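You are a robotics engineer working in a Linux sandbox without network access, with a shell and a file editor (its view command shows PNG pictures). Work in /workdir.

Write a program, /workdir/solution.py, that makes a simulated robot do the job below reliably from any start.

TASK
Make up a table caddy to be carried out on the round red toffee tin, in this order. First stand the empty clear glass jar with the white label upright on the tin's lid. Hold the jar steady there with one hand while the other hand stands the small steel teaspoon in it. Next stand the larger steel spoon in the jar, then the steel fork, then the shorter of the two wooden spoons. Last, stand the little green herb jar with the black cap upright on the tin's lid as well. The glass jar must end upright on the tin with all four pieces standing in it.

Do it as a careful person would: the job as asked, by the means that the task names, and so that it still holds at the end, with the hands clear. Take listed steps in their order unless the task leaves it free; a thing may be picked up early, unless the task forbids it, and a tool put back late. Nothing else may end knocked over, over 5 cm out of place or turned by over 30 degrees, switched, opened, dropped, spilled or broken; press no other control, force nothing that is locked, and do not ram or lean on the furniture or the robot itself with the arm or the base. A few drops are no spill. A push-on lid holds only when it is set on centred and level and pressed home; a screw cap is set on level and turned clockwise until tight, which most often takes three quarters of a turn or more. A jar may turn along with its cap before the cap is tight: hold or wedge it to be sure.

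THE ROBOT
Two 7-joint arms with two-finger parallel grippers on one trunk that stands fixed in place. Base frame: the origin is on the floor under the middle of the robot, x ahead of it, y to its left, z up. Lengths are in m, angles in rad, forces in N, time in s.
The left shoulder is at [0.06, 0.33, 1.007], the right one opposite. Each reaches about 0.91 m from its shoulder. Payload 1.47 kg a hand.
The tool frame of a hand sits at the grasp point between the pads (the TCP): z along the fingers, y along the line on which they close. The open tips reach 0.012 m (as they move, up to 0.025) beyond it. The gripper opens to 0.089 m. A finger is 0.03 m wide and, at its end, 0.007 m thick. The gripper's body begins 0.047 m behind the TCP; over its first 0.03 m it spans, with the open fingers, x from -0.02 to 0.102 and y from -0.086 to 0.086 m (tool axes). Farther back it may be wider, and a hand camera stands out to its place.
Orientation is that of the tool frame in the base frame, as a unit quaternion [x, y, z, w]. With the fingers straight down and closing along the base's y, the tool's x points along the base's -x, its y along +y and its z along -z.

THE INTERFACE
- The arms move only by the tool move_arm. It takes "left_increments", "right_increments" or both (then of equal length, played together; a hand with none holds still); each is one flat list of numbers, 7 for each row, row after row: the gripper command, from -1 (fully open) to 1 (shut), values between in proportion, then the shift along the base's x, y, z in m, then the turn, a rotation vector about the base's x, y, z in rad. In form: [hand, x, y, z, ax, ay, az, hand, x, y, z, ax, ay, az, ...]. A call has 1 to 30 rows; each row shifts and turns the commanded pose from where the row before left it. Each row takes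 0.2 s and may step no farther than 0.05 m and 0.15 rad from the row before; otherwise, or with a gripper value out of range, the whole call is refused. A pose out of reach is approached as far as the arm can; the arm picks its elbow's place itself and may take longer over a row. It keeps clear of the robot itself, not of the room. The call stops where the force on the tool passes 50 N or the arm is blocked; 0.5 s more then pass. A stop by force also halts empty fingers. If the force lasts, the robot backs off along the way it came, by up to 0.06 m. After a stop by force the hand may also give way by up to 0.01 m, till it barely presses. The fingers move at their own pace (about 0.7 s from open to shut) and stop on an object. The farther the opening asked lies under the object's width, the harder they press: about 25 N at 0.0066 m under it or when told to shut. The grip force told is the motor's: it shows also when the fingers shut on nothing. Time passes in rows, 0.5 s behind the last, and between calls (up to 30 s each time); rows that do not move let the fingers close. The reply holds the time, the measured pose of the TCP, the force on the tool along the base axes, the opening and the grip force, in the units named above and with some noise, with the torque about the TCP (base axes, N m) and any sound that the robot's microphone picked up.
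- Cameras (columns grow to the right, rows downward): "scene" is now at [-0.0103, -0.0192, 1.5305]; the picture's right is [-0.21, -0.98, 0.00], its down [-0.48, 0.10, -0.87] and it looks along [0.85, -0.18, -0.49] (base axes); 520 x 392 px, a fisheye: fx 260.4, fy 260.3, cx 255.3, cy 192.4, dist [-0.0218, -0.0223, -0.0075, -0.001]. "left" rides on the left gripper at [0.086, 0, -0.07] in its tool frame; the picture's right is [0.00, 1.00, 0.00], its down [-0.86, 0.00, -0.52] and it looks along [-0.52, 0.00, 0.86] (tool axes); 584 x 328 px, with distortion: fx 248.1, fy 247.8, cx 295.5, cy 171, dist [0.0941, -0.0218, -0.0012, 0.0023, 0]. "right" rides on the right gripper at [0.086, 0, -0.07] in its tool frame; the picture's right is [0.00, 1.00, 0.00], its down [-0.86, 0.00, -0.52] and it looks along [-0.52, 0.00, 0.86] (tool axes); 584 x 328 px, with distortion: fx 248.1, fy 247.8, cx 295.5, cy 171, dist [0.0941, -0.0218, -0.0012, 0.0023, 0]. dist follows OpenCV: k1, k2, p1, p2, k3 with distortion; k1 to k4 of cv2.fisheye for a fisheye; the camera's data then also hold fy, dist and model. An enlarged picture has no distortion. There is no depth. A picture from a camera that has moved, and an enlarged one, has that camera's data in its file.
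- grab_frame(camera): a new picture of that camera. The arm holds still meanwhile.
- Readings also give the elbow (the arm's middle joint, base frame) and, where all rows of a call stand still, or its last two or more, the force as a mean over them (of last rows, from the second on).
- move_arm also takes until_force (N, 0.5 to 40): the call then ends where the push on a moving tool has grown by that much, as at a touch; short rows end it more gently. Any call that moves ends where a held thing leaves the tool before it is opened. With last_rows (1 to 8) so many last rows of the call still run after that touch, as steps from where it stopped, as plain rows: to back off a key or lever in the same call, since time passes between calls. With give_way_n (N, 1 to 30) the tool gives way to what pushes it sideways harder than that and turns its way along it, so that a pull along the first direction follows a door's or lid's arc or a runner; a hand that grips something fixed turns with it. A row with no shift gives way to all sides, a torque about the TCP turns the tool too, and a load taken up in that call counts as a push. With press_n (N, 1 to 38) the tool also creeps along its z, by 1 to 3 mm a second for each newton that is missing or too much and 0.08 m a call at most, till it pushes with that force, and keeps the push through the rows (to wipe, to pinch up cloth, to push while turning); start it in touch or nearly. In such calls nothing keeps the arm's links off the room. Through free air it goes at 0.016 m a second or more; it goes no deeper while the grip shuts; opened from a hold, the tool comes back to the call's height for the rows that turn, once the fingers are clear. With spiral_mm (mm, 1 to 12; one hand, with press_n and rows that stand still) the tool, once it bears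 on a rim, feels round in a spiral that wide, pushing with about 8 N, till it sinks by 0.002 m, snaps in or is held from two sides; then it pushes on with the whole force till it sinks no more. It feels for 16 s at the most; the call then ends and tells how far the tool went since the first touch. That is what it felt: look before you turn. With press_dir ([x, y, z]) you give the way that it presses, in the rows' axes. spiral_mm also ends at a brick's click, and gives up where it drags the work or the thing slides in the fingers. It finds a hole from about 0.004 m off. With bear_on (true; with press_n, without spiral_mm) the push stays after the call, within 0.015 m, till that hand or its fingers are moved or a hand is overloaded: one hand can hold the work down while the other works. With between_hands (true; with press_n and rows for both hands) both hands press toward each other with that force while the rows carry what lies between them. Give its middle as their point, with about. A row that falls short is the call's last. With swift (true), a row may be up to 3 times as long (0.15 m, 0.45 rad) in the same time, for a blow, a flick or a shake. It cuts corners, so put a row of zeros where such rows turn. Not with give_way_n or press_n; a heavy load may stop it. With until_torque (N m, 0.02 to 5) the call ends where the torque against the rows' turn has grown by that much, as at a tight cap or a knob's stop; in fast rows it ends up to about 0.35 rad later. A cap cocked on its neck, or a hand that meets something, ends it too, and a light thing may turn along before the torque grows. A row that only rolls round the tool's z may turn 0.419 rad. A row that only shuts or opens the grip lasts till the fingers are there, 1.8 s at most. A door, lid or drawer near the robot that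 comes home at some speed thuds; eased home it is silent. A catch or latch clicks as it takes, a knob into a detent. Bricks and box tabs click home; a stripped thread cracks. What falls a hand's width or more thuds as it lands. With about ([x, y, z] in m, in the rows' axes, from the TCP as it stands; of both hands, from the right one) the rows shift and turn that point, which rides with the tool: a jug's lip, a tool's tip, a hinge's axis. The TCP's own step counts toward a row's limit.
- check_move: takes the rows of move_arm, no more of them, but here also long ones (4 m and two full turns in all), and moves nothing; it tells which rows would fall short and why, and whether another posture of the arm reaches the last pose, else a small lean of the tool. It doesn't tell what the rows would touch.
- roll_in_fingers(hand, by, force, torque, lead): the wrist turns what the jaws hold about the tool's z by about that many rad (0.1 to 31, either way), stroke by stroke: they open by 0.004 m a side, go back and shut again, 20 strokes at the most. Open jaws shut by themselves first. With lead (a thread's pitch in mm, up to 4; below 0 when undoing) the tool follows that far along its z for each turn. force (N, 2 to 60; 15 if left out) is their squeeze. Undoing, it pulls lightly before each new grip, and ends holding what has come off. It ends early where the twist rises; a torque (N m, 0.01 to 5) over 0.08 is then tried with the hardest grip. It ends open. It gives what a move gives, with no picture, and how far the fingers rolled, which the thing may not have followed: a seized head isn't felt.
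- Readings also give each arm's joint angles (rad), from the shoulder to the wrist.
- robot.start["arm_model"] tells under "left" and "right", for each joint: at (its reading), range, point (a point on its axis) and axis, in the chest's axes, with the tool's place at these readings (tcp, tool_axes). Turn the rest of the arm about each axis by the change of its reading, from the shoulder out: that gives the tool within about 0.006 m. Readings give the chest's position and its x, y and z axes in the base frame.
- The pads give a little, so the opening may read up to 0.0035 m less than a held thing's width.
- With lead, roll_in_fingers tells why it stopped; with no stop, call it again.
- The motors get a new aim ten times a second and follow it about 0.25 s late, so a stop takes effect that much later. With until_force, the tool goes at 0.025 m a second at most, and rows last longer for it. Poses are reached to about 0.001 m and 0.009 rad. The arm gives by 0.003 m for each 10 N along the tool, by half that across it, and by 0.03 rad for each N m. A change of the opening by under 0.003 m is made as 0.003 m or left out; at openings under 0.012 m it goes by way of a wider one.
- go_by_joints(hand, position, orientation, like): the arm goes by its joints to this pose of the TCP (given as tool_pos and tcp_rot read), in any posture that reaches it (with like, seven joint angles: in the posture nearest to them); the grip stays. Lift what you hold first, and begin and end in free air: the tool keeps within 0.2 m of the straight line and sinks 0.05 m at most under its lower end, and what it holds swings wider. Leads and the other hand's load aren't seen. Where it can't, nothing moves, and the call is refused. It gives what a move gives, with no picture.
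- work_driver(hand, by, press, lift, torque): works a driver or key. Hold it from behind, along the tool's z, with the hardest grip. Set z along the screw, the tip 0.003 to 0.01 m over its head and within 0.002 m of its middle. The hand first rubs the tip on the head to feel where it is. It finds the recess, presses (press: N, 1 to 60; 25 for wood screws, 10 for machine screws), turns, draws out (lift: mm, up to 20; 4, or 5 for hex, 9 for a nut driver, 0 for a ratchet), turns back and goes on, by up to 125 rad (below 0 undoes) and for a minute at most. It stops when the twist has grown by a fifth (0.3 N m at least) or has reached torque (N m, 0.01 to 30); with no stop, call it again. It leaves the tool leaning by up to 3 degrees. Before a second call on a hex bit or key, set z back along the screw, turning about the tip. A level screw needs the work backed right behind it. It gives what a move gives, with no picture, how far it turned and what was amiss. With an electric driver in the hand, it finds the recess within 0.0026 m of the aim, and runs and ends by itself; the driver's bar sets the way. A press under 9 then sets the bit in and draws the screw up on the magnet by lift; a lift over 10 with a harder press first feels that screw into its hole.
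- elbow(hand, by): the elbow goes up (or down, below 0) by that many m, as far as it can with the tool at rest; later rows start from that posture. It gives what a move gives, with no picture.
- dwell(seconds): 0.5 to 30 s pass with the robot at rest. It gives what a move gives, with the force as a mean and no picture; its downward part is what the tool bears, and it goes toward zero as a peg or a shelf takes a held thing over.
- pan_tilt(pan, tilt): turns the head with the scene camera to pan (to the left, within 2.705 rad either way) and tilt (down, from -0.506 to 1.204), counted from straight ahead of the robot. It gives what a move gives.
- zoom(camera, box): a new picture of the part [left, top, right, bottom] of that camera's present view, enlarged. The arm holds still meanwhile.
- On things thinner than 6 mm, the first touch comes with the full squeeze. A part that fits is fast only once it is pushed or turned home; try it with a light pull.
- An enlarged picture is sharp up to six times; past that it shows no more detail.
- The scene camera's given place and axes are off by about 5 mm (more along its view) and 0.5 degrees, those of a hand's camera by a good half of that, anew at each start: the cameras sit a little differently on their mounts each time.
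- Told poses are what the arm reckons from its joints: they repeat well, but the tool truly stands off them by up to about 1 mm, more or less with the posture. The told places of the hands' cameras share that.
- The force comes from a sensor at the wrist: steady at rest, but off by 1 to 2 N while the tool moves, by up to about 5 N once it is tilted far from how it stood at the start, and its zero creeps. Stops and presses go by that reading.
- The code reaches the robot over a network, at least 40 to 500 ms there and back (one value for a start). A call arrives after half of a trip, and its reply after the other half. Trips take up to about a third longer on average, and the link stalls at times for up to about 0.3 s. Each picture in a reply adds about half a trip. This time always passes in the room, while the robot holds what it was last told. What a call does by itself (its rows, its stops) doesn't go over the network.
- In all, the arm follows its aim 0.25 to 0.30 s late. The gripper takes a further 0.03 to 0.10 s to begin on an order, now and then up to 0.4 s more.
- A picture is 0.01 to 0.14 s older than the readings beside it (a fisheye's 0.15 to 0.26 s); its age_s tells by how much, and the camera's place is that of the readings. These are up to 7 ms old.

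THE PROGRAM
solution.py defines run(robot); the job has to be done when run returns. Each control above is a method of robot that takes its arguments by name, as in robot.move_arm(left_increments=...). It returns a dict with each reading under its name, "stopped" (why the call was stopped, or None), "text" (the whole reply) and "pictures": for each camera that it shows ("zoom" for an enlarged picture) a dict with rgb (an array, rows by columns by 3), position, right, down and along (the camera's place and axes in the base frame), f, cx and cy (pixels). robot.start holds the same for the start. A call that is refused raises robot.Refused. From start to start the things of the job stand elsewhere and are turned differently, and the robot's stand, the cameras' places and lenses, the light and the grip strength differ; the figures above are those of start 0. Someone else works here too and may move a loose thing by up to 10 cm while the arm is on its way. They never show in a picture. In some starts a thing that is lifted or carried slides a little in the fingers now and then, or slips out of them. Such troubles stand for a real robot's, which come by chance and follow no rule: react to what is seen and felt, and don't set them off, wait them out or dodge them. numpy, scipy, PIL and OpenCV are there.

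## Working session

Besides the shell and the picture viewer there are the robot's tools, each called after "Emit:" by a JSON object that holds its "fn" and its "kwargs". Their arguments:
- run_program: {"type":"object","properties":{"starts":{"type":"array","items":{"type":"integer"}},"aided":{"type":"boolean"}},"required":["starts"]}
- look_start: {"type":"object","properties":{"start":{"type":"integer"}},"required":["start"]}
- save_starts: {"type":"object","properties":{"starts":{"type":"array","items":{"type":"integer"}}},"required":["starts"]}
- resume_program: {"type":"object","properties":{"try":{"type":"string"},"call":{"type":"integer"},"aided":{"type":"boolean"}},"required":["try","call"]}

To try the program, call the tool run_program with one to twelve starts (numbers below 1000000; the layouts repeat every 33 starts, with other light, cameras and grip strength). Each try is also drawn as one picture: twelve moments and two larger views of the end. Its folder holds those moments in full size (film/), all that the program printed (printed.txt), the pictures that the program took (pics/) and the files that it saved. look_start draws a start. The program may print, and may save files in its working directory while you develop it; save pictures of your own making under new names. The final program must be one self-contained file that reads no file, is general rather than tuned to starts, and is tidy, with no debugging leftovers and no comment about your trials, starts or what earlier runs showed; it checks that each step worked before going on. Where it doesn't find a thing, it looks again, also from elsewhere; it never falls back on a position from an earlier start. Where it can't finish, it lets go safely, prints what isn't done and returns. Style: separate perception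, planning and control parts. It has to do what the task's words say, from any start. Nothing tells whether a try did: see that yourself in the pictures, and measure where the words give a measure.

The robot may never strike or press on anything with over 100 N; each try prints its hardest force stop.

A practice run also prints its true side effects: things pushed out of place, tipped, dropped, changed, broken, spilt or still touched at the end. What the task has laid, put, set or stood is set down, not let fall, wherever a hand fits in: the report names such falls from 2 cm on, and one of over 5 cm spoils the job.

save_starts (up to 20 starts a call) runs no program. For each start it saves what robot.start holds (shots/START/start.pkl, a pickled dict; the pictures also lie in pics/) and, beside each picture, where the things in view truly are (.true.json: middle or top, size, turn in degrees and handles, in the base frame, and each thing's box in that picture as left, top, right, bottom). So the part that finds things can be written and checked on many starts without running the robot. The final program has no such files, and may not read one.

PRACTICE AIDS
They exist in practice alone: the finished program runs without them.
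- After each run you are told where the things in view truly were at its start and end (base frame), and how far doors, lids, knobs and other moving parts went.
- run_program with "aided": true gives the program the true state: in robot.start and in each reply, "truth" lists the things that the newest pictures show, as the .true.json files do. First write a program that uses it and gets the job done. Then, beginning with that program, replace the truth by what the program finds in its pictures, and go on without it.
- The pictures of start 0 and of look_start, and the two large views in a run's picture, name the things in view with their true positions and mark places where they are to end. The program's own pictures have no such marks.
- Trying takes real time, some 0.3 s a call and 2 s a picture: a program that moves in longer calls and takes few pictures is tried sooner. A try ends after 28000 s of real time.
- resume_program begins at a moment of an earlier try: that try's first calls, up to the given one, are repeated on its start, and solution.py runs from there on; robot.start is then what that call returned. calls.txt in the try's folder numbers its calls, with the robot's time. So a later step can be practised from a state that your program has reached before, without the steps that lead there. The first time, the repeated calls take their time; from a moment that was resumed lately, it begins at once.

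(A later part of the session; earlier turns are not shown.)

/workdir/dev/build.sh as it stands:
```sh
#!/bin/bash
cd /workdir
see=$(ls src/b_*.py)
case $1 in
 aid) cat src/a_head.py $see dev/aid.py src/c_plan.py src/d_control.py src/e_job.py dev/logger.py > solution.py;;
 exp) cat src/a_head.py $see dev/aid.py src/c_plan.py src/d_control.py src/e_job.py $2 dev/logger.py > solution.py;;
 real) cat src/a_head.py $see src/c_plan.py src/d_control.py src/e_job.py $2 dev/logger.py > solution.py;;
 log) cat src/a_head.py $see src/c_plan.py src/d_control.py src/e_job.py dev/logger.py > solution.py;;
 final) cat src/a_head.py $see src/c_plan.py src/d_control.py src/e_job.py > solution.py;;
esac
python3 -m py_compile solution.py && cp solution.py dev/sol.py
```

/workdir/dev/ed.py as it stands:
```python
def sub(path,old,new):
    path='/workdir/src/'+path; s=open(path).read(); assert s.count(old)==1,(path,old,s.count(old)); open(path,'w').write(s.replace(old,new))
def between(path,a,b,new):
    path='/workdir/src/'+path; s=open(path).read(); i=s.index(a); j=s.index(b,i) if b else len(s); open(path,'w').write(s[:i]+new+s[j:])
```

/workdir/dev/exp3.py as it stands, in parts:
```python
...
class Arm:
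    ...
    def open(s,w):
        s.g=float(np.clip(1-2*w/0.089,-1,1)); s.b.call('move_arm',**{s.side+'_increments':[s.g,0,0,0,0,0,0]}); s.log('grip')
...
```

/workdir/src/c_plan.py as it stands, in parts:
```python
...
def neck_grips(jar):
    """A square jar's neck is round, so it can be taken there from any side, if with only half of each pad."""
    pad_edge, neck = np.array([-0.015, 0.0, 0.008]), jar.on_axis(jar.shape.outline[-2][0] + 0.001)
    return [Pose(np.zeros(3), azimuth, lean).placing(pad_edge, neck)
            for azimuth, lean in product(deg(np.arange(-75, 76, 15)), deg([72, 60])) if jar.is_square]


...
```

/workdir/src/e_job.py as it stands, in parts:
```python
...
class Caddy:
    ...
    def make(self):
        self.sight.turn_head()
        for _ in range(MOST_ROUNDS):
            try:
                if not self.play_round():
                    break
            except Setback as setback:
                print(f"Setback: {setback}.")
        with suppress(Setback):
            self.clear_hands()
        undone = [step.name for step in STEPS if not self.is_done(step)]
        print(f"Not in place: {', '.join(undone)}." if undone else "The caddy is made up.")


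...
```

View /workdir/dev/v.png

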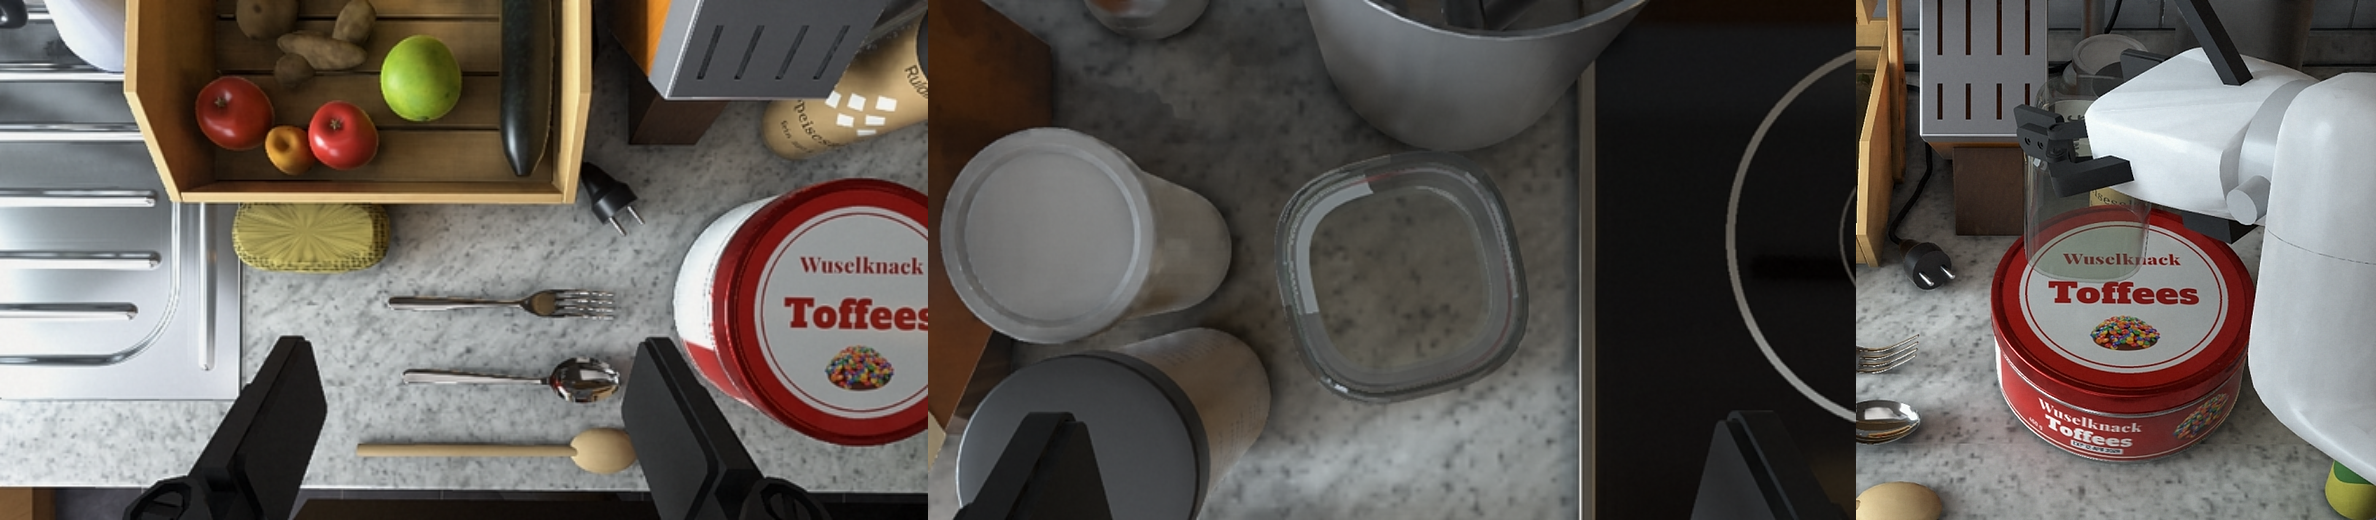

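```bash
cd /workdir/dev; python3 - <<'E'
from ed import *
sub('c_plan.py','''"""A square jar's neck is round, so it can be taken there from any side, if with only half of each pad."""''','''"""A square jar's neck fits into the jaws from any side, but only half of each pad then holds it."""''')
sub('c_plan.py','jar.shape.outline[-2][0] + 0.001','jar.shape.outline[-2][0] + 0.004')
E
./build.sh final; awk 'length>120' ../solution.py; cat ../src/b_see2.py
```

```text
# ======================================================================================
# Perception: the cameras
# ======================================================================================


def finger_lines(gap):
    """The outlines of the two finger tips as the hand's camera sees them, in the tool frame."""
    half, tip = gap / 2 + 0.0012, finger_reach(gap)
    line = [0.0, half, tip] + np.array([(-0.015, 0.0, -0.034), (-0.015, 0.0, -0.0005), (0.015, 0.0, -0.0005),
                                        (0.015, 0.007, 0.0), (0.015, 0.007, -0.014), (0.015, 0.008, -0.028)])
    return [resampled(line * [1, side, 1], 34) for side in (-1, 1)]


def finger_outlines(gap):
    """Points that enclose each finger with its links, in the tool frame."""
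    half, tip = gap / 2, finger_reach(gap)
    return [np.array([(x, side * (half + out), tip - back) for x in (-0.015, 0.015)
                      for out, back in ((0.0, 0.0), (0.008, 0.0), (0.0, 0.06), (0.03, 0.04))]) for side in (-1, 1)]


class HandCamera:
    """It sits a little off its told place; where it sees its own open fingers tells how far."""
    WHOLE, MIDDLE = [0, 0, 584, 328], [146, 82, 438, 246]
    OFFSETS = np.array(list(product(np.arange(-18, 19) * 0.0006, repeat=3)))

    def __init__(self):
        self.evidence = -20.0 * (self.OFFSETS ** 2).sum(1)

    def calibrate(self, view, point, axes, gap):
        steps = point + segments(*finger_lines(gap)) @ axes.T
        self.evidence += np.concatenate([means_along(view, steps, faint_edges, -part @ axes.T, 0.0006)[0]
                                         for part in np.array_split(self.OFFSETS, 4)])

    def view(self, picture, point, axes, gap, is_whole):
        view = View(picture)
        if is_whole and gap > FULL_OPENING - 0.002:
            self.calibrate(view, point, axes, gap)
        view.place = view.place + axes @ self.OFFSETS[self.evidence.argmax()]
        return view.without(*(point + outline @ axes.T for outline in finger_outlines(gap)))


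class Sight:
    """Takes the pictures, and keeps those of the present round."""
    SCANNED = np.array([(0.56, -0.15, WORKTOP + 0.03), (0.5, 0.25, WORKTOP)])

    def __init__(self, link):
        self.link = link
        self.cameras = {"left": HandCamera(), "right": HandCamera()}
        self.whole = self.head_error = None
        self.first_views = [None] * len(self.SCANNED)
        self.head_views, self.hand_views = [], []
        self.lid_view = None

    def turn_head(self):
        self.link.call("pan_tilt", pan=0.0, tilt=0.8)
        self.whole = self.link.call("grab_frame", camera="scene")["pictures"]["scene"]

    def zoom(self, camera, box):
        return self.link.call("zoom", camera=camera, box=[int(side) for side in box])["pictures"]["zoom"]

    def close_up(self, point, half, earlier=None):
        """The head's view of a square round a point, to be compared with an earlier one of the same place."""
        whole = self.whole
        seen = np.array([whole["right"], whole["down"], whole["along"]]) @ (point - whole["position"])
        aside, distance = max(np.hypot(*seen[:2]), 1e-9), np.linalg.norm(seen)
        pixel = [whole["cx"], whole["cy"]] + whole["f"] * np.arcsin(aside / distance) * seen[:2] / aside
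        box = np.tile(pixel, 2) + whole["f"] * half / distance * np.array([-1, -1, 1, 1])
        same = earlier is not None and np.abs(box - earlier.box).max() < 3
        box = earlier.box if same else np.clip(box, 0, whole["rgb"].shape[1::-1] * 2)
        view = View(self.zoom("scene", box))
        view.box, view.earlier = box, earlier if same else view
        if self.head_error is not None:
            view.axes = view.axes @ self.head_error.T
        return view

    def align_head(self, as_seen, truly):
        """The head's camera is a little off its told axes; a point that a hand has seen too tells how far."""
        rays = unit(np.array([as_seen, truly]) - self.whole["position"])
        self.head_error = Rotation.from_rotvec(np.cross(*rays)).as_matrix()

    def scan(self):
        """Begin a round with new views of the worktop from the head."""
        self.head_views = [self.close_up(point, 0.27, first) for point, first in zip(self.SCANNED, self.first_views)]
        self.first_views = [view.earlier for view in self.head_views]
        self.hand_views = []

    def hand_view(self, arm, box=HandCamera.WHOLE):
        picture = self.zoom(arm.side, box)
        return self.cameras[arm.side].view(picture, arm.reading("tool_pos"), arm.measured_axes, arm.gap,
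                                           is_whole=box is HandCamera.WHOLE)

    def look_with(self, arm):
        self.hand_views.append(self.hand_view(arm))

    def has_been_over(self, spot):
        return any(apart(view.place, spot) < 0.06 for view in self.hand_views)

    def look_at_lid(self, tin):
        """A new close view of the lid and the room over it, to be compared with the first one at this place."""
        self.lid_view = self.close_up(tin.on_axis(0.24), 0.19, self.lid_view and self.lid_view.earlier)
        return self.lid_view

    def vessel(self, shape, others, fallen, tried):
        """A vessel on the worktop or the lid, or None. It is taken to be upright unless it may have
        fallen. Clear glass is too faint for the head to find on the worktop."""
        others = [thing for thing in others if isinstance(thing, Vessel)]
        views = self.hand_views + self.head_views * (shape is not GLASS)
        places = [(views, FRONT if shape is HERB and not fallen else ANYWHERE)]
        if shape in (GLASS, HERB):
            places += [([*self.hand_views, self.lid_view], lid) for lid in on_lid(others)]
        fit = likeliest([fit for (views, anchors), lying in product(places, {False, fallen})
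                         for fit in search(views, Vessel(shape, np.zeros(3), 0.0, lying), anchors, others)], tried)
        return fit.thing if is_clear(fit) else None

    def pieces(self, wanted, last, vessels, anywhere, tried):
        """The best fits of the wanted piece and of those that are not where they last lay (None if never seen)."""
        views, stayed, areas = self.head_views + self.hand_views, [], {}
        for kind, piece in last.items():
            if kind is wanted and anywhere:
                areas[kind] = [ANYWHERE, *on_lid(vessels)]
            elif piece is None:
                areas[kind] = [FRONT]
            elif kind is not wanted and confirmed(leaving_out(views, vessels, piece.spot), piece).rating > -4.0:
                stayed.append(piece)
            else:
                areas[kind] = [list(at_height(piece.spot, WORKTOP) + level_grid(0.11, 0.11)), *on_lid(vessels)]
        return find_pieces(views, last, areas, vessels + stayed, tried)

    def bears_out(self, fit, vessels):
        """Whether a piece's fit is clear, and a hand's camera shows the piece too."""
        if not is_clear(fit):
            return False
        return confirmed(leaving_out(self.hand_views, vessels, fit.thing.spot), fit.thing).rating > LEAST_IN_ONE_VIEW

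    def close_look(self, arm, thing, others, from_above=False):
        """The thing as the hand's camera sees it close to where it was, or None. Only a look from
        above tells a vessel's yaw."""
        view = self.hand_view(arm, HandCamera.MIDDLE if from_above and thing.what is GLASS else HandCamera.WHOLE)
        reach = 0.03 if thing.what is TIN else 0.02
        if isinstance(thing, Piece):
            fit = refined(*leaving_out([view], others, thing.spot), thing, reach)
        else:
            turns = (0.0, np.pi / 4) if from_above and thing.period == np.pi / 2 else (0.0,)
            fit = best_of(refined(view, replace(thing, yaw=thing.yaw + turn), reach, from_above) for turn in turns)
        least = LEAST_FROM_ABOVE if from_above else LEAST_IN_ONE_VIEW
        return fit.thing if fit.rating > least and agree(fit.thing, thing, reach - 0.003) else None

    def on_lid_now(self, jar, arms):
        """A jar as the newest view of the lid shows it, past the hands, or None."""
        view = self.lid_view.without(*(arm.pose.to_base(hand_points(arm.opening)) for arm in arms))
        fit = refined(view, jar, 0.06)
        return fit.thing if fit.rating > 0.0 else None

    def open_worktop(self, things):
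        """A test for whether the head sees bare worktop, or one of the things, at and just before each point."""
        views = [view.without(*hulls(things), margin=0.014) for view in self.head_views]

        def is_free(points):
            points = np.stack([points, points - [0.035, 0.0, 0.0]], 1)
            return np.max([sampled(view, off_worktop, points).max(1) for view in views], axis=0) < 0.5

        return is_free
```

```bash
cd /workdir; cat src/b_see.py
```

```text
# ======================================================================================
# Perception: pictures and their layers
# ======================================================================================


def smooth(image, sigma):
    return cv2.GaussianBlur(image, (0, 0), sigma)


def ramp(values, low, high):
    return np.clip((values - low) / (high - low), 0.0, 1.0)


class View:
    """An enlarged, and so undistorted, picture with its camera."""

    def __init__(self, picture):
        self.place = np.array(picture["position"], float)
        self.axes = Rotation.from_matrix([picture["right"], picture["down"], picture["along"]]).as_matrix()
        self.focal, self.centre = picture["f"], np.array([picture["cx"], picture["cy"]], np.float32)
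        self.scale = self.focal / (self.place[2] - WORKTOP)       # about so many pixels to a metre
        self.rgb = np.ascontiguousarray(picture["rgb"], np.uint8)
        self.colour = np.log(smooth(self.rgb.astype(np.float32), 0.7) + 8)
        pixels = self.colour[::4, ::4].reshape(-1, 3)
        lit = pixels[pixels.mean(1) > np.median(pixels.mean(1))]
        self.white = np.median(lit[np.ptp(lit, axis=1) <= np.median(np.ptp(lit, axis=1))], axis=0)
        self.colour -= self.white
        self.box = self.earlier = None      # of a view from the head: its part of the whole, and one to compare with
        self.visible = np.ones(self.rgb.shape[:2], np.float32)
        self.drawings, self.layers = {}, {}

    def to_camera(self, points):
        return ((points - self.place) @ self.axes.T).astype(np.float32)

    def project(self, points):
        seen = self.to_camera(points)
        return seen[..., :2] * (self.focal / np.maximum(seen[..., 2:], 0.01)) + self.centre

    def shows(self, point, margin=0.0):
        half = np.array(self.visible.shape[::-1]) / 2
        return bool(np.all(np.abs(self.project(point) - half) < half + margin * self.scale))

    def without(self, *hulls, margin=0.002):
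        """The same view, with what lies within the outline of each set of points left out of account."""
        view = copy(self)
        view.visible, view.layers = self.visible.copy(), {}
        for hull in hulls:
            if self.to_camera(hull)[:, 2].min() > 0.01:
                outline = cv2.convexHull(np.round(self.project(hull)).astype(np.int32))
                cv2.fillConvexPoly(view.visible, outline, 0.0)
                cv2.polylines(view.visible, [outline], True, 0.0, max(5, int(2 * margin * self.scale)))
        return view

    def against(self, earlier):
        """The same view, to be compared with another earlier one."""
        view = copy(self)
        view.earlier, view.drawings, view.layers = earlier, {}, {}
        return view

    def drawn(self, draw):
        """What a function draws from the picture."""
        if draw not in self.drawings:
            self.drawings[draw] = draw(self)
        return self.drawings[draw]

    def layer(self, draw, blur):
        """The same where it is visible, blurred by a length, with the visibility as a last channel."""
        if (draw, blur) not in self.layers:
            layer = np.dstack([self.drawn(draw), np.ones_like(self.visible)]).astype(np.float32)
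            self.layers[draw, blur] = smooth(layer * self.visible[..., None], max(blur * self.scale, 0.3))
        return self.layers[draw, blur]


def structure(view):
    """The direction of edges as a doubled angle, in which a step up counts like a step down, and their strength."""
    across, down = (cv2.Scharr(view.colour, -1, *order) / 32 for order in ((1, 0), (0, 1)))
    parts = down ** 2 - across ** 2, -2 * across * down, down ** 2 + across ** 2
    return smooth(np.dstack([part.mean(2) for part in parts]), 0.8)


def edges(view, least=0.06):
    tensor = view.drawn(structure)
    return tensor[..., :2] / (tensor[..., 2:] + least ** 2)


def faint_edges(view):
    return edges(view, 0.025)


def busy(view):
    strength = view.drawn(structure)[..., 2]
    return strength / (strength + 0.1 ** 2)


def red(view):
    r, g, b = cv2.split(view.colour)
    return ramp(r - np.maximum(g, b), 0.1, 1.0) * ramp(g - b, 0.6, 0.3)


def green(view):
    r, g, b = cv2.split(view.colour)
    return ramp(g - b, 0.15, 0.45) * ramp(g - r, -0.2, -0.05)


def tan(view):
    r, g, b = cv2.split(view.colour)
    return ramp(r - b, 0.15, 0.45) * ramp(r - g, 0.6, 0.45) * ramp(r - g, 0.02, 0.1)


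def coloured(view):
    return ramp(np.ptp(view.colour, axis=2), 0.15, 0.45)


def brightness(view):
    return view.colour.mean(2)


def dark(view):
    return ramp(view.colour.max(2), -0.4, -0.9)


def tinted(view):
    """Glass gives what lies behind it a slight cast of green."""
    tint = smooth(view.colour @ np.float32([-0.35, 1.0, -0.65]), 1.5)
    return ramp(tint, -0.03, 0.07) * (1 - view.drawn(coloured))


def broadly(view, image):
    """A picture of bytes without what is narrower than two fingers."""
    return cv2.medianBlur(image, min(int(0.03 * view.scale), 60) * 2 + 1).astype(np.float32)


def odd(view):
    """How far a pixel's colour is from that of the surface round it."""
    change = view.colour + view.white - np.log(broadly(view, view.rgb) + 8)
    return ramp(np.abs(change).max(2) + np.ptp(change, axis=2), 0.12, 0.6)


def off_worktop(view):
    """The worktop is light and grey, unlike the hob and what stands at the back."""
    unlike = np.maximum(ramp(np.ptp(view.colour, axis=2), 0.2, 0.4), ramp(view.drawn(brightness), -0.75, -1.1))
    return broadly(view, np.uint8(255 * unlike)) / 255


def changed(view):
    """Where the picture differs from the earlier one by more than grain and soft shadows."""
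    now, then = (np.log(smooth(each.rgb.astype(np.float32), 1.0) + 25) for each in (view, view.earlier))
    change = now - then
    change -= np.median(change[::4, ::4], axis=(0, 1))
    return ramp(np.abs(change).max(2), 0.06, 0.2)


def cluttered(view):
    """Where there is something other than worktop, and has been from the start."""
    return view.drawn(off_worktop) * ramp(smooth(view.drawn(changed), 0.004 * view.scale), 0.25, 0.1)


def in_sight(view):
    return np.ones_like(view.visible)


# ======================================================================================
# Perception: how the things look
# ======================================================================================


def resampled(line, count, measure=None):
    """Points at even steps along a line, by its own length or by that of its picture."""
    run = np.r_[0.0, np.cumsum(np.linalg.norm(np.diff(line if measure is None else measure, axis=0), axis=1))]
    return np.column_stack([np.interp(np.linspace(0.0, run[-1], count), run, part) for part in line.T])


def segments(*lines):
    """The steps of lines, each as its two ends."""
    return np.concatenate([np.stack([line[:-1], line[1:]], 1) for line in lines])


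@lru_cache(maxsize=None)
def cutlery_parts(kind, count):
    def lines(span, fewer, share=1.0, margin=0.0):
        """A line on either side of the middle, at a share of the half width and a margin beyond that."""
        along = np.linspace(*span, count // fewer)
        half, height = kind.profile(along)
        out = share * half + margin
        return segments(*(np.stack([kind.length / 2 - along, side * out, height], -1) for side in (-1, 1)))

    end = kind.length
    head, handle = ((0.0, kind.neck), (kind.neck, end))[::-1 if kind.wooden else 1]
    return {"handle": lines(handle, 4, 0.4),
            "handle edge": lines(handle, 4),
            "by the handle": lines(handle, 5, 1.0, 0.007),
            "head": lines(head, 5, 0.6),
            "head edge": lines(head, 4),
            "by the head": lines(head, 5, 1.0, 0.006),
            "neck": lines((kind.neck, kind.neck + 0.035), 10, 0.7),
            "tail": lines((end - 0.04, end - 0.005), 10, 0.7),
            "foot": lines((0.002, 0.016), 10, 0.6),
            "past the foot": lines((-0.03, -0.005), 10, 0.0, 0.003),
            "end": lines((end - 0.016, end - 0.002), 10, 0.6),
            "past the end": lines((end + 0.005, end + 0.03), 10, 0.0, 0.003),
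            "body": lines((0.0, end), 4, 0.4),
            "round": lines((0.0, end), 4, 1.0, 0.016)}


@lru_cache(maxsize=None)
def vessel_parts(shape, count):
    def ring(height, share):
        return segments(shape.wall(height, np.linspace(0.0, 2 * np.pi, count)) * [share, share, 1.0])

    return {"rim": ring(shape.height, 0.99), "band": ring(shape.height, 0.9), "band edge": ring(shape.height, 0.79),
            "top": ring(shape.height, 0.66), "foot": ring(0.003, 0.95)}


def parts_of(view, thing, count):
    """The lines, on and round a thing, along which it is looked for, with about so many steps round it."""
    if isinstance(thing, Piece):
        return {name: thing.to_base(part) for name, part in cutlery_parts(thing.kind, count).items()}
    wall = thing.hull(48)
    pixels = view.project(wall)
    corners = cv2.convexHull(pixels, returnPoints=False)[:, 0]
    corners = np.r_[corners, corners[0]]
    outline = resampled(wall[corners], count, pixels[corners])
    outward = np.cross(np.gradient(outline, axis=0), outline - view.place)
    outward /= np.maximum(np.linalg.norm(outward, axis=1, keepdims=True), 1e-12)
    axis = thing.on_axis(np.linspace(0.05, 0.6, 5) * thing.shape.height)
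    beside = np.cross(thing.axes[:, 2], axis[2] - view.place)
    beside *= thing.shape.radius / max(np.linalg.norm(beside), 1e-9)
    return {**{name: thing.to_base(part) for name, part in vessel_parts(thing.shape, count).items()},
            **{name: segments(outline + out * outward)
               for name, out in (("inside", -0.007), ("outline", 0.0), ("just outside", 0.003), ("outside", 0.008))},
            "body": segments(*(axis + share * beside for share in (-0.75, -0.25, 0.25, 0.75)))}


# A cue is a part, a layer, a weight, and the layer's level there that speaks neither for nor against
# the thing. Where it names several parts, the weakest of them counts.
SPOON_CUES = (("handle edge", faint_edges, 5, 0.59), ("head edge", faint_edges, 6, 0.34), ("head", busy, 19, 0.65),
              ("head edge, neck, tail", faint_edges, 20, 0.29), ("by the handle", odd, -4, 0.12),
              ("by the handle", faint_edges, -10, 0.18), ("past the end", busy, -16, 0.13),
              ("past the foot", busy, -4, 0.13), ("round", busy, -18, 0.13), ("round", faint_edges, -12, 0.06))
CUES = {
    TIN: (("band", red, 12, 0.5), ("top", red, -6, 0.3), ("band edge", edges, 4, 0.3), ("outline", edges, 4, 0.3)),
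    GLASS: (("outline", faint_edges, 12, 0.4), ("just outside", faint_edges, -8, 0.1), ("rim", faint_edges, 7, 0.3),
            ("foot", faint_edges, 3, 0.1), ("inside", tinted, 4, 0.5), ("outside", tinted, -4, 0.4)),
    HERB: (("body", green, 8, 0.3), ("outside", green, -10, 0.1), ("top", dark, 4, 0.7), ("top", green, -4, 0.1),
           ("outline", edges, 8, 0.3), ("just outside", edges, -4, 0.1), ("rim", edges, 3, 0.2)),
    SALT: (("body", tan, 8, 0.5), ("outside", tan, -8, 0.2), ("top", tan, -6, 0.2), ("outline", edges, 10, 0.3),
           ("rim", edges, 6, 0.4)),
    TEASPOON: SPOON_CUES,
    SPOON: SPOON_CUES,
    FORK: (("handle edge", faint_edges, 3, 0.7), ("head edge", faint_edges, 12, 0.58), ("tail", odd, 13, 0.84),
           ("head edge, neck, tail", faint_edges, 14, 0.57), ("foot", faint_edges, 7, 0.7),
           ("end", faint_edges, 6, 0.7), ("by the handle", odd, -7, 0.11), ("by the head", odd, -7, 0.07),
           ("past the end", odd, -10, 0.2), ("past the foot", odd, -9, 0.24), ("round", busy, -6, 0.1)),
    WOODEN_SPOON: (("handle edge", edges, 8, 0.3), ("head edge", edges, 8, 0.3), ("head", tan, 12, 0.5),
                   ("handle", tan, 12, 0.5), ("by the handle", tan, -12, 0.2), ("by the head", tan, -12, 0.2))}
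NEWCOMER_CUES = {
    Vessel: (("inside", changed, 9, 0.25), ("just outside", changed, -6, 0.3), ("outside", changed, -3, 0.3)),
    Piece: (("handle", changed, 10, 0.55), ("head", changed, 14, 0.65))}


def cues_for(view, thing):
    """From a hand, which looks down, a lying piece should be in full sight; that says less for one
    that may be anywhere. The head knows the worktop and the bare lid from the start: it sees what
    is new, and where there is no room to lie."""
    cues = CUES[thing.what]
    if view.box is None:
        if isinstance(thing, Vessel):
            return cues
        return cues + (("handle edge, head edge", in_sight, 3 if thing.is_new else 8, 0.0),)
    is_new = bool(thing.spot[2] == LID) or isinstance(thing, Piece) and thing.is_new
    return cues + NEWCOMER_CUES[type(thing)] * is_new + (("body", cluttered, -25, 0.0),) * thing.fallen


# ======================================================================================
# Perception: finding the things
# ======================================================================================


def sampled(view, layer, points):
    """A layer's values at rows of points."""
    pixels = view.project(points)
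    return cv2.remap(view.layer(layer, 0.001), pixels[..., 0], pixels[..., 1], cv2.INTER_LINEAR)[..., 0]


def means_along(view, steps, layer, shifts, blur):
    """A layer's mean along the steps of a line (for edges: of those that run its way), and how much
    of the line is visible, for each shift of it."""
    ends, moves = view.to_camera(steps), (shifts @ view.axes.T).astype(np.float32)
    points = ends.mean(1)
    zoom = np.float32(view.focal) / np.maximum(points[:, 2] + moves[:, 2:], 0.01)
    columns, rows = ((points[:, i] + moves[:, i:i + 1]) * zoom + view.centre[i] for i in (0, 1))
    samples = cv2.remap(view.layer(layer, blur), columns, rows, cv2.INTER_LINEAR)
    factors = np.zeros((*samples.shape[1:], 2), np.float32)
    factors[:, 0, 0] = factors[:, -1, 1] = 1.0
    if samples.shape[2] == 3:
        run = np.diff(ends[..., :2] / np.maximum(ends[..., 2:], 0.01), axis=1)[:, 0]
        angle = 2 * np.arctan2(run[:, 1], run[:, 0])
        factors[:, 0, 0], factors[:, 1, 0] = np.cos(angle), np.sin(angle)
    return (samples.reshape(len(shifts), -1) @ factors.reshape(-1, 2)).T / len(steps)


def ratings(view, things, shifts, blur, count):
    """How much the picture speaks for each thing at each shift of it. What is hidden counts for nothing."""
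    table = np.zeros((len(things), len(shifts)))
    for row, thing in zip(table, things):
        parts = parts_of(view, thing, count)
        for names, layer, weight, level in cues_for(view, thing):
            means = [means_along(view, parts[name], layer, shifts, blur) for name in names.split(", ")]
            row += weight * np.min([mean - level * visible for mean, visible in means], axis=0)
    return table


@lru_cache(maxsize=None)
def level_grid(reach, step):
    offsets = np.arange(-round(reach / step), round(reach / step) + 1) * step
    return np.array([(x, y, 0.0) for x in offsets for y in offsets])


class Fit(NamedTuple):
    rating: float
    thing: object


def best_of(fits):
    return max(fits, key=lambda fit: fit.rating, default=Fit(-np.inf, None))


def best_in(table, things, shifts):
    which, shift = np.unravel_index(table.argmax(), table.shape)
    return Fit(float(table[which, shift]), shifted(things[which], shifts[shift]))


def refined(view, thing, reach=0.008, turning=True):
    """The best fit near a thing's place and yaw."""
    turns = np.linspace(-1.0, 1.0, 7) if thing.period and turning else np.zeros(1)
    swing = 0.1 if isinstance(thing, Piece) else 0.25
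    for step, blur, share in ((0.002, 0.0012, 1.0), (0.001, 0.0006, 0.4), (0.0004, 0.0006, 0.15)):
        turned = [replace(thing, yaw=thing.yaw + turn) for turn in swing * share * turns]
        shifts = level_grid(reach, step)
        fit = best_in(ratings(view, turned, shifts, blur, 120), turned, shifts)
        thing, reach = fit.thing, 2 * step
    return fit


def telling(views, point, margin):
    """The views to judge a place by: the head's, and of the hands' the one from most nearly over it."""
    views = [view for view in views if view.shows(point, margin)]
    from_hands = sorted((view for view in views if view.box is None), key=lambda view: apart(view.place, point))
    return [view for view in views if view.box is not None] + from_hands[:1]


def confirmed(views, thing):
    """A thing's rating summed over the views, each of which may be off by a little, at its place in the best one."""
    fits = [refined(view, thing) for view in telling(views, thing.spot, 0.05)]
    return Fit(sum(fit.rating for fit in fits), best_of(fits).thing or thing)


def best_around(table, size):
    """For each entry of a table of turns by shifts, the best in a neighbourhood of this size."""
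    side = round(table.shape[1] ** 0.5)
    return maximum_filter(table.reshape(-1, side, side), size, mode=("wrap", "nearest", "nearest")).reshape(table.shape)


def peaks(table, things, shifts):
    """The fits of a table of turns by shifts that are better than their neighbours there, best first."""
    which, shift = np.nonzero(table == best_around(table, (3, 5, 5)))
    for i in np.argsort(-table[which, shift])[:60]:
        yield Fit(float(table[which[i], shift[i]]), shifted(things[which[i]], shifts[shift[i]]))


def clashes(thing, others, share=0.15):
    """Whether more than a share of a thing would have to be where another one is."""
    points = thing.inner_points()
    return any(np.mean(clearances(points, other.posts()) < 0.002) > share for other in others)


def sightings(views, example, anchors, others=()):
    """The best fits of a thing, turned any way, in the squares round the anchors and apart from the others."""
    step, count = (0.1, 12) if isinstance(example, Piece) else (0.26, 6)
    yaws = np.arange(0.0, max(example.period - step / 2, 0.01), step)
    shifts, rough = level_grid(0.06, 0.006), []
    for anchor in anchors:
        things = [replace(example, spot=anchor, yaw=yaw) for yaw in yaws]
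        tables = [ratings(view, things, shifts, 0.002, 30) for view in telling(views, anchor, 0.03)]
        if tables:
            table = sum(0.7 * best_around(table, (1, 3, 3)) + 0.3 * table for table in tables)
            possible = (fit for fit in peaks(table, things, shifts) if not clashes(fit.thing, others, 0.25))
            rough += islice(possible, count // 2)
    fits = [confirmed(views, fit.thing) for fit in sorted(rough, key=lambda fit: -fit.rating)[:count]]
    return [fit for fit in fits if not clashes(fit.thing, others)]


def squares(xs, ys):
    return [np.array([x, y, WORKTOP]) for x in xs for y in ys]


FRONT = squares((0.38, 0.5, 0.62), np.arange(-0.36, 0.4, 0.12))
ANYWHERE = squares((0.38, 0.5, 0.62, 0.74), np.arange(-0.48, 0.5, 0.12))
LEAST_RATING = {TIN: 4.0, SALT: 4.2, HERB: 5.5, GLASS: 1.8, TEASPOON: 3.0, SPOON: 8.0, FORK: 6.0, WOODEN_SPOON: 16.0}
LEAST_IN_ONE_VIEW, LEAST_FROM_ABOVE = 1.0, 3.2


def hulls(things):
    return [part for thing in things for part in thing.convex_parts()]


def level_with(others, spot):
    """What stands lower than a spot neither hides it nor is in the way."""
    return [thing for thing in others if thing.spot[2] >= spot[2]]


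def leaving_out(views, others, spot):
    return [view.without(*hulls(level_with(others, spot))) for view in views]


def search(views, example, anchors, others):
    """The fits of a thing in what the others leave of the pictures."""
    return sightings(leaving_out(views, others, anchors[0]), example, anchors, level_with(others, anchors[0]))


def on_lid(others):
    """The square of the tin's lid, if the tin is among these things."""
    return [[at_height(thing.spot, LID)] for thing in others if thing.what is TIN]


def is_clear(fit):
    return fit.thing is not None and fit.rating >= LEAST_RATING[fit.thing.what]


def is_like(thing, other):
    """Whether two sightings are much the same."""
    is_in_line = isinstance(thing, Vessel) or abs(nearest_angle(thing.yaw - other.yaw, 0.0)) < 0.2
    return is_in_line and agree(thing, other, 0.015)


def likeliest(fits, tried):
    """The best of the fits. Sightings like those that have been tried in vain count for less."""
    def standing(fit):
        return is_clear(fit), fit.rating - 3.0 * sum(is_like(fit.thing, other) for other in tried)

    return max(fits, key=standing, default=best_of([]))


def best_piece(views, kind, last, areas, others, tried):
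    """The best fit of a piece in the areas or where it last lay, within the head's field of view."""
    fits = [fit for anchors in areas for fit in search(views, last or Piece(kind, np.zeros(3), 0.0), anchors, others)
            if any(view.box is not None and view.shows(fit.thing.spot, -0.04) for view in views)]
    if last and not clashes(last, level_with(others, last.spot)):
        fits.append(confirmed(leaving_out(views, others, last.spot), replace(last, is_new=False)))
    return likeliest(fits, tried)


def find_pieces(views, last, areas, others, tried):
    """The best fit of each kind of piece. The one that is least open to mistake is taken first and
    left out of the pictures, so that no piece passes for two."""
    def look_for(kind):
        return best_piece(views, kind, last[kind], areas[kind], others + taken, tried)

    found, taken = {}, []
    fits = {kind: look_for(kind) for kind in areas}
    while fits:
        kind = max(fits, key=lambda kind: (kind.wooden, fits[kind].rating))
        fit = fits.pop(kind)
        if fit.thing and clashes(fit.thing, level_with(taken, fit.thing.spot)):
            fits[kind] = look_for(kind)
        else:
            found[kind] = fit
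            taken += [fit.thing] * is_clear(fit)
    return found


def find_rim(view):
    """Where, along most of the worktop's depth, the light worktop gives way to the dark hob."""
    ys = np.arange(-0.37, -0.11, 0.002)
    points = np.reshape(squares(np.arange(0.45, 0.75, 0.005), ys), (-1, len(ys), 3))
    levels = np.median(sampled(view, brightness, points), axis=0)
    steps = np.convolve(levels, np.repeat([1.0, -1.0], 10), "valid")
    return Rim(np.array([0.6, ys[steps.argmax() + 10] - 0.001, WORKTOP]))


def has_moved(view, thing):
    """Whether a vessel, which may be partly hidden, shows more clearly somewhere near than where it was."""
    nearby = best_of(sightings([view], thing, [thing.spot + corner for corner in level_grid(0.06, 0.06)[::2]]))
    return nearby.rating > max(refined(view, thing, 0.004).rating + 0.5, 1.0) and not agree(nearby.thing, thing, 0.008)


# ======================================================================================
# Perception: a piece in the fingers or in the jar
# ======================================================================================


def change_ratings(view, kind, spines):
    """How well what has changed in the picture matches a piece, for each of some middle lines (foot first)."""
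    def level(points):
        return sampled(view, changed, points).mean(1)

    shares = np.linspace(0.03, 0.97, 24)
    knots = np.linspace(0.0, 1.0, spines.shape[1])
    line = np.array([np.interp(shares, knots, row) for row in np.eye(len(knots))]).T @ spines
    upward = (spines[:, -1:] - spines[:, :1]) / kind.length
    aside = unit(np.cross(upward, line - view.place)) * (kind.profile(shares * kind.length)[0][:, None] + 0.007)
    end = upward * np.array([0.003, 0.006, 0.009, 0.012])[:, None]
    return (level(line) - (level(line + aside) + level(line - aside)) / 2
            + 0.3 * (level(spines[:, :1] + end) - level(spines[:, :1] - end)))


def fit_held(view, pose, kind, spine):
    """A held piece's middle line in the tool frame, from the change that it makes in a picture.
    It may have slid along itself, and swung about the pinch."""
    hand = hand_points(0.01)
    view = view.without(pose.to_base(hand[hand[:, 2] < PALM]))
    pinch = np.array([np.interp(0.0, spine[:, 0], part) for part in spine.T])
    upward = (spine[-1] - spine[0]) / kind.length
    best = np.zeros(2)
    for slide, swing in ((0.08, 1.5), (0.004, 0.05)):
        tries = best + np.array(list(product(np.linspace(-slide, slide, 41), np.linspace(-swing, swing, 101))))
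        turns = Rotation.from_rotvec(tries[:, 1:] * [0.0, 1.0, 0.0]).as_matrix()
        spines = pinch + (spine - pinch + tries[:, :1, None] * upward) @ turns.swapaxes(1, 2)
        table = change_ratings(view, kind, pose.to_base(spines))
        choice = np.argmax(table - np.abs(tries) @ [6.0, 0.25])
        best = tries[choice]
    return Fit(float(table[choice]), spines[choice])


def newly_in_jar(view, kind, glass):
    """How much the picture's change looks like a piece that leans from the jar's floor out of its mouth."""
    offsets = level_grid(0.03, 0.006)
    offsets = offsets[np.linalg.norm(offsets, axis=1) < 0.034]
    pairs = np.array(list(product(glass.on_axis(0.005) + offsets, glass.on_axis(GLASS.height) + offsets)))
    feet, mouths = pairs[:, 0], pairs[:, 1]
    return float(change_ratings(view, kind, np.stack([feet, feet + kind.length * unit(mouths - feet)], 1)).max())
```

```bash
cd /workdir/dev; python3 - <<'E'
from ed import *
sub('e_job.py','''            except Setback as setback:
                print(f"Setback: {setback}.")
''','''            except Setback as setback:
                print(f"Setback: {setback}.")
            except (ValueError, cv2.error) as error:
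                print(f"A picture could not be made out: {error}.")
''')
E
./build.sh final; awk 'length>120' ../solution.py; md5sum ../solution.py; python3 - <<'E'
import ast,re,collections
src=open('/workdir/solution.py').read(); t=ast.parse(src)
names=[n.name for n in ast.walk(t) if isinstance(n,(ast.FunctionDef,ast.ClassDef))]
for n in t.body:
    if isinstance(n,ast.Assign):
        for x in ast.walk(n.targets[0]):
            if isinstance(x,ast.Name): names.append(x.id)
    if isinstance(n,(ast.Import,ast.ImportFrom)): names+=[a.asname or a.name for a in n.names]
print([n for n in names if len(re.findall(r'\b'+n+r'\b',src))<2])
E
```

```text
139b2d51ce515ab7a39a030ad6d8cc38  ../solution.py
[]
```

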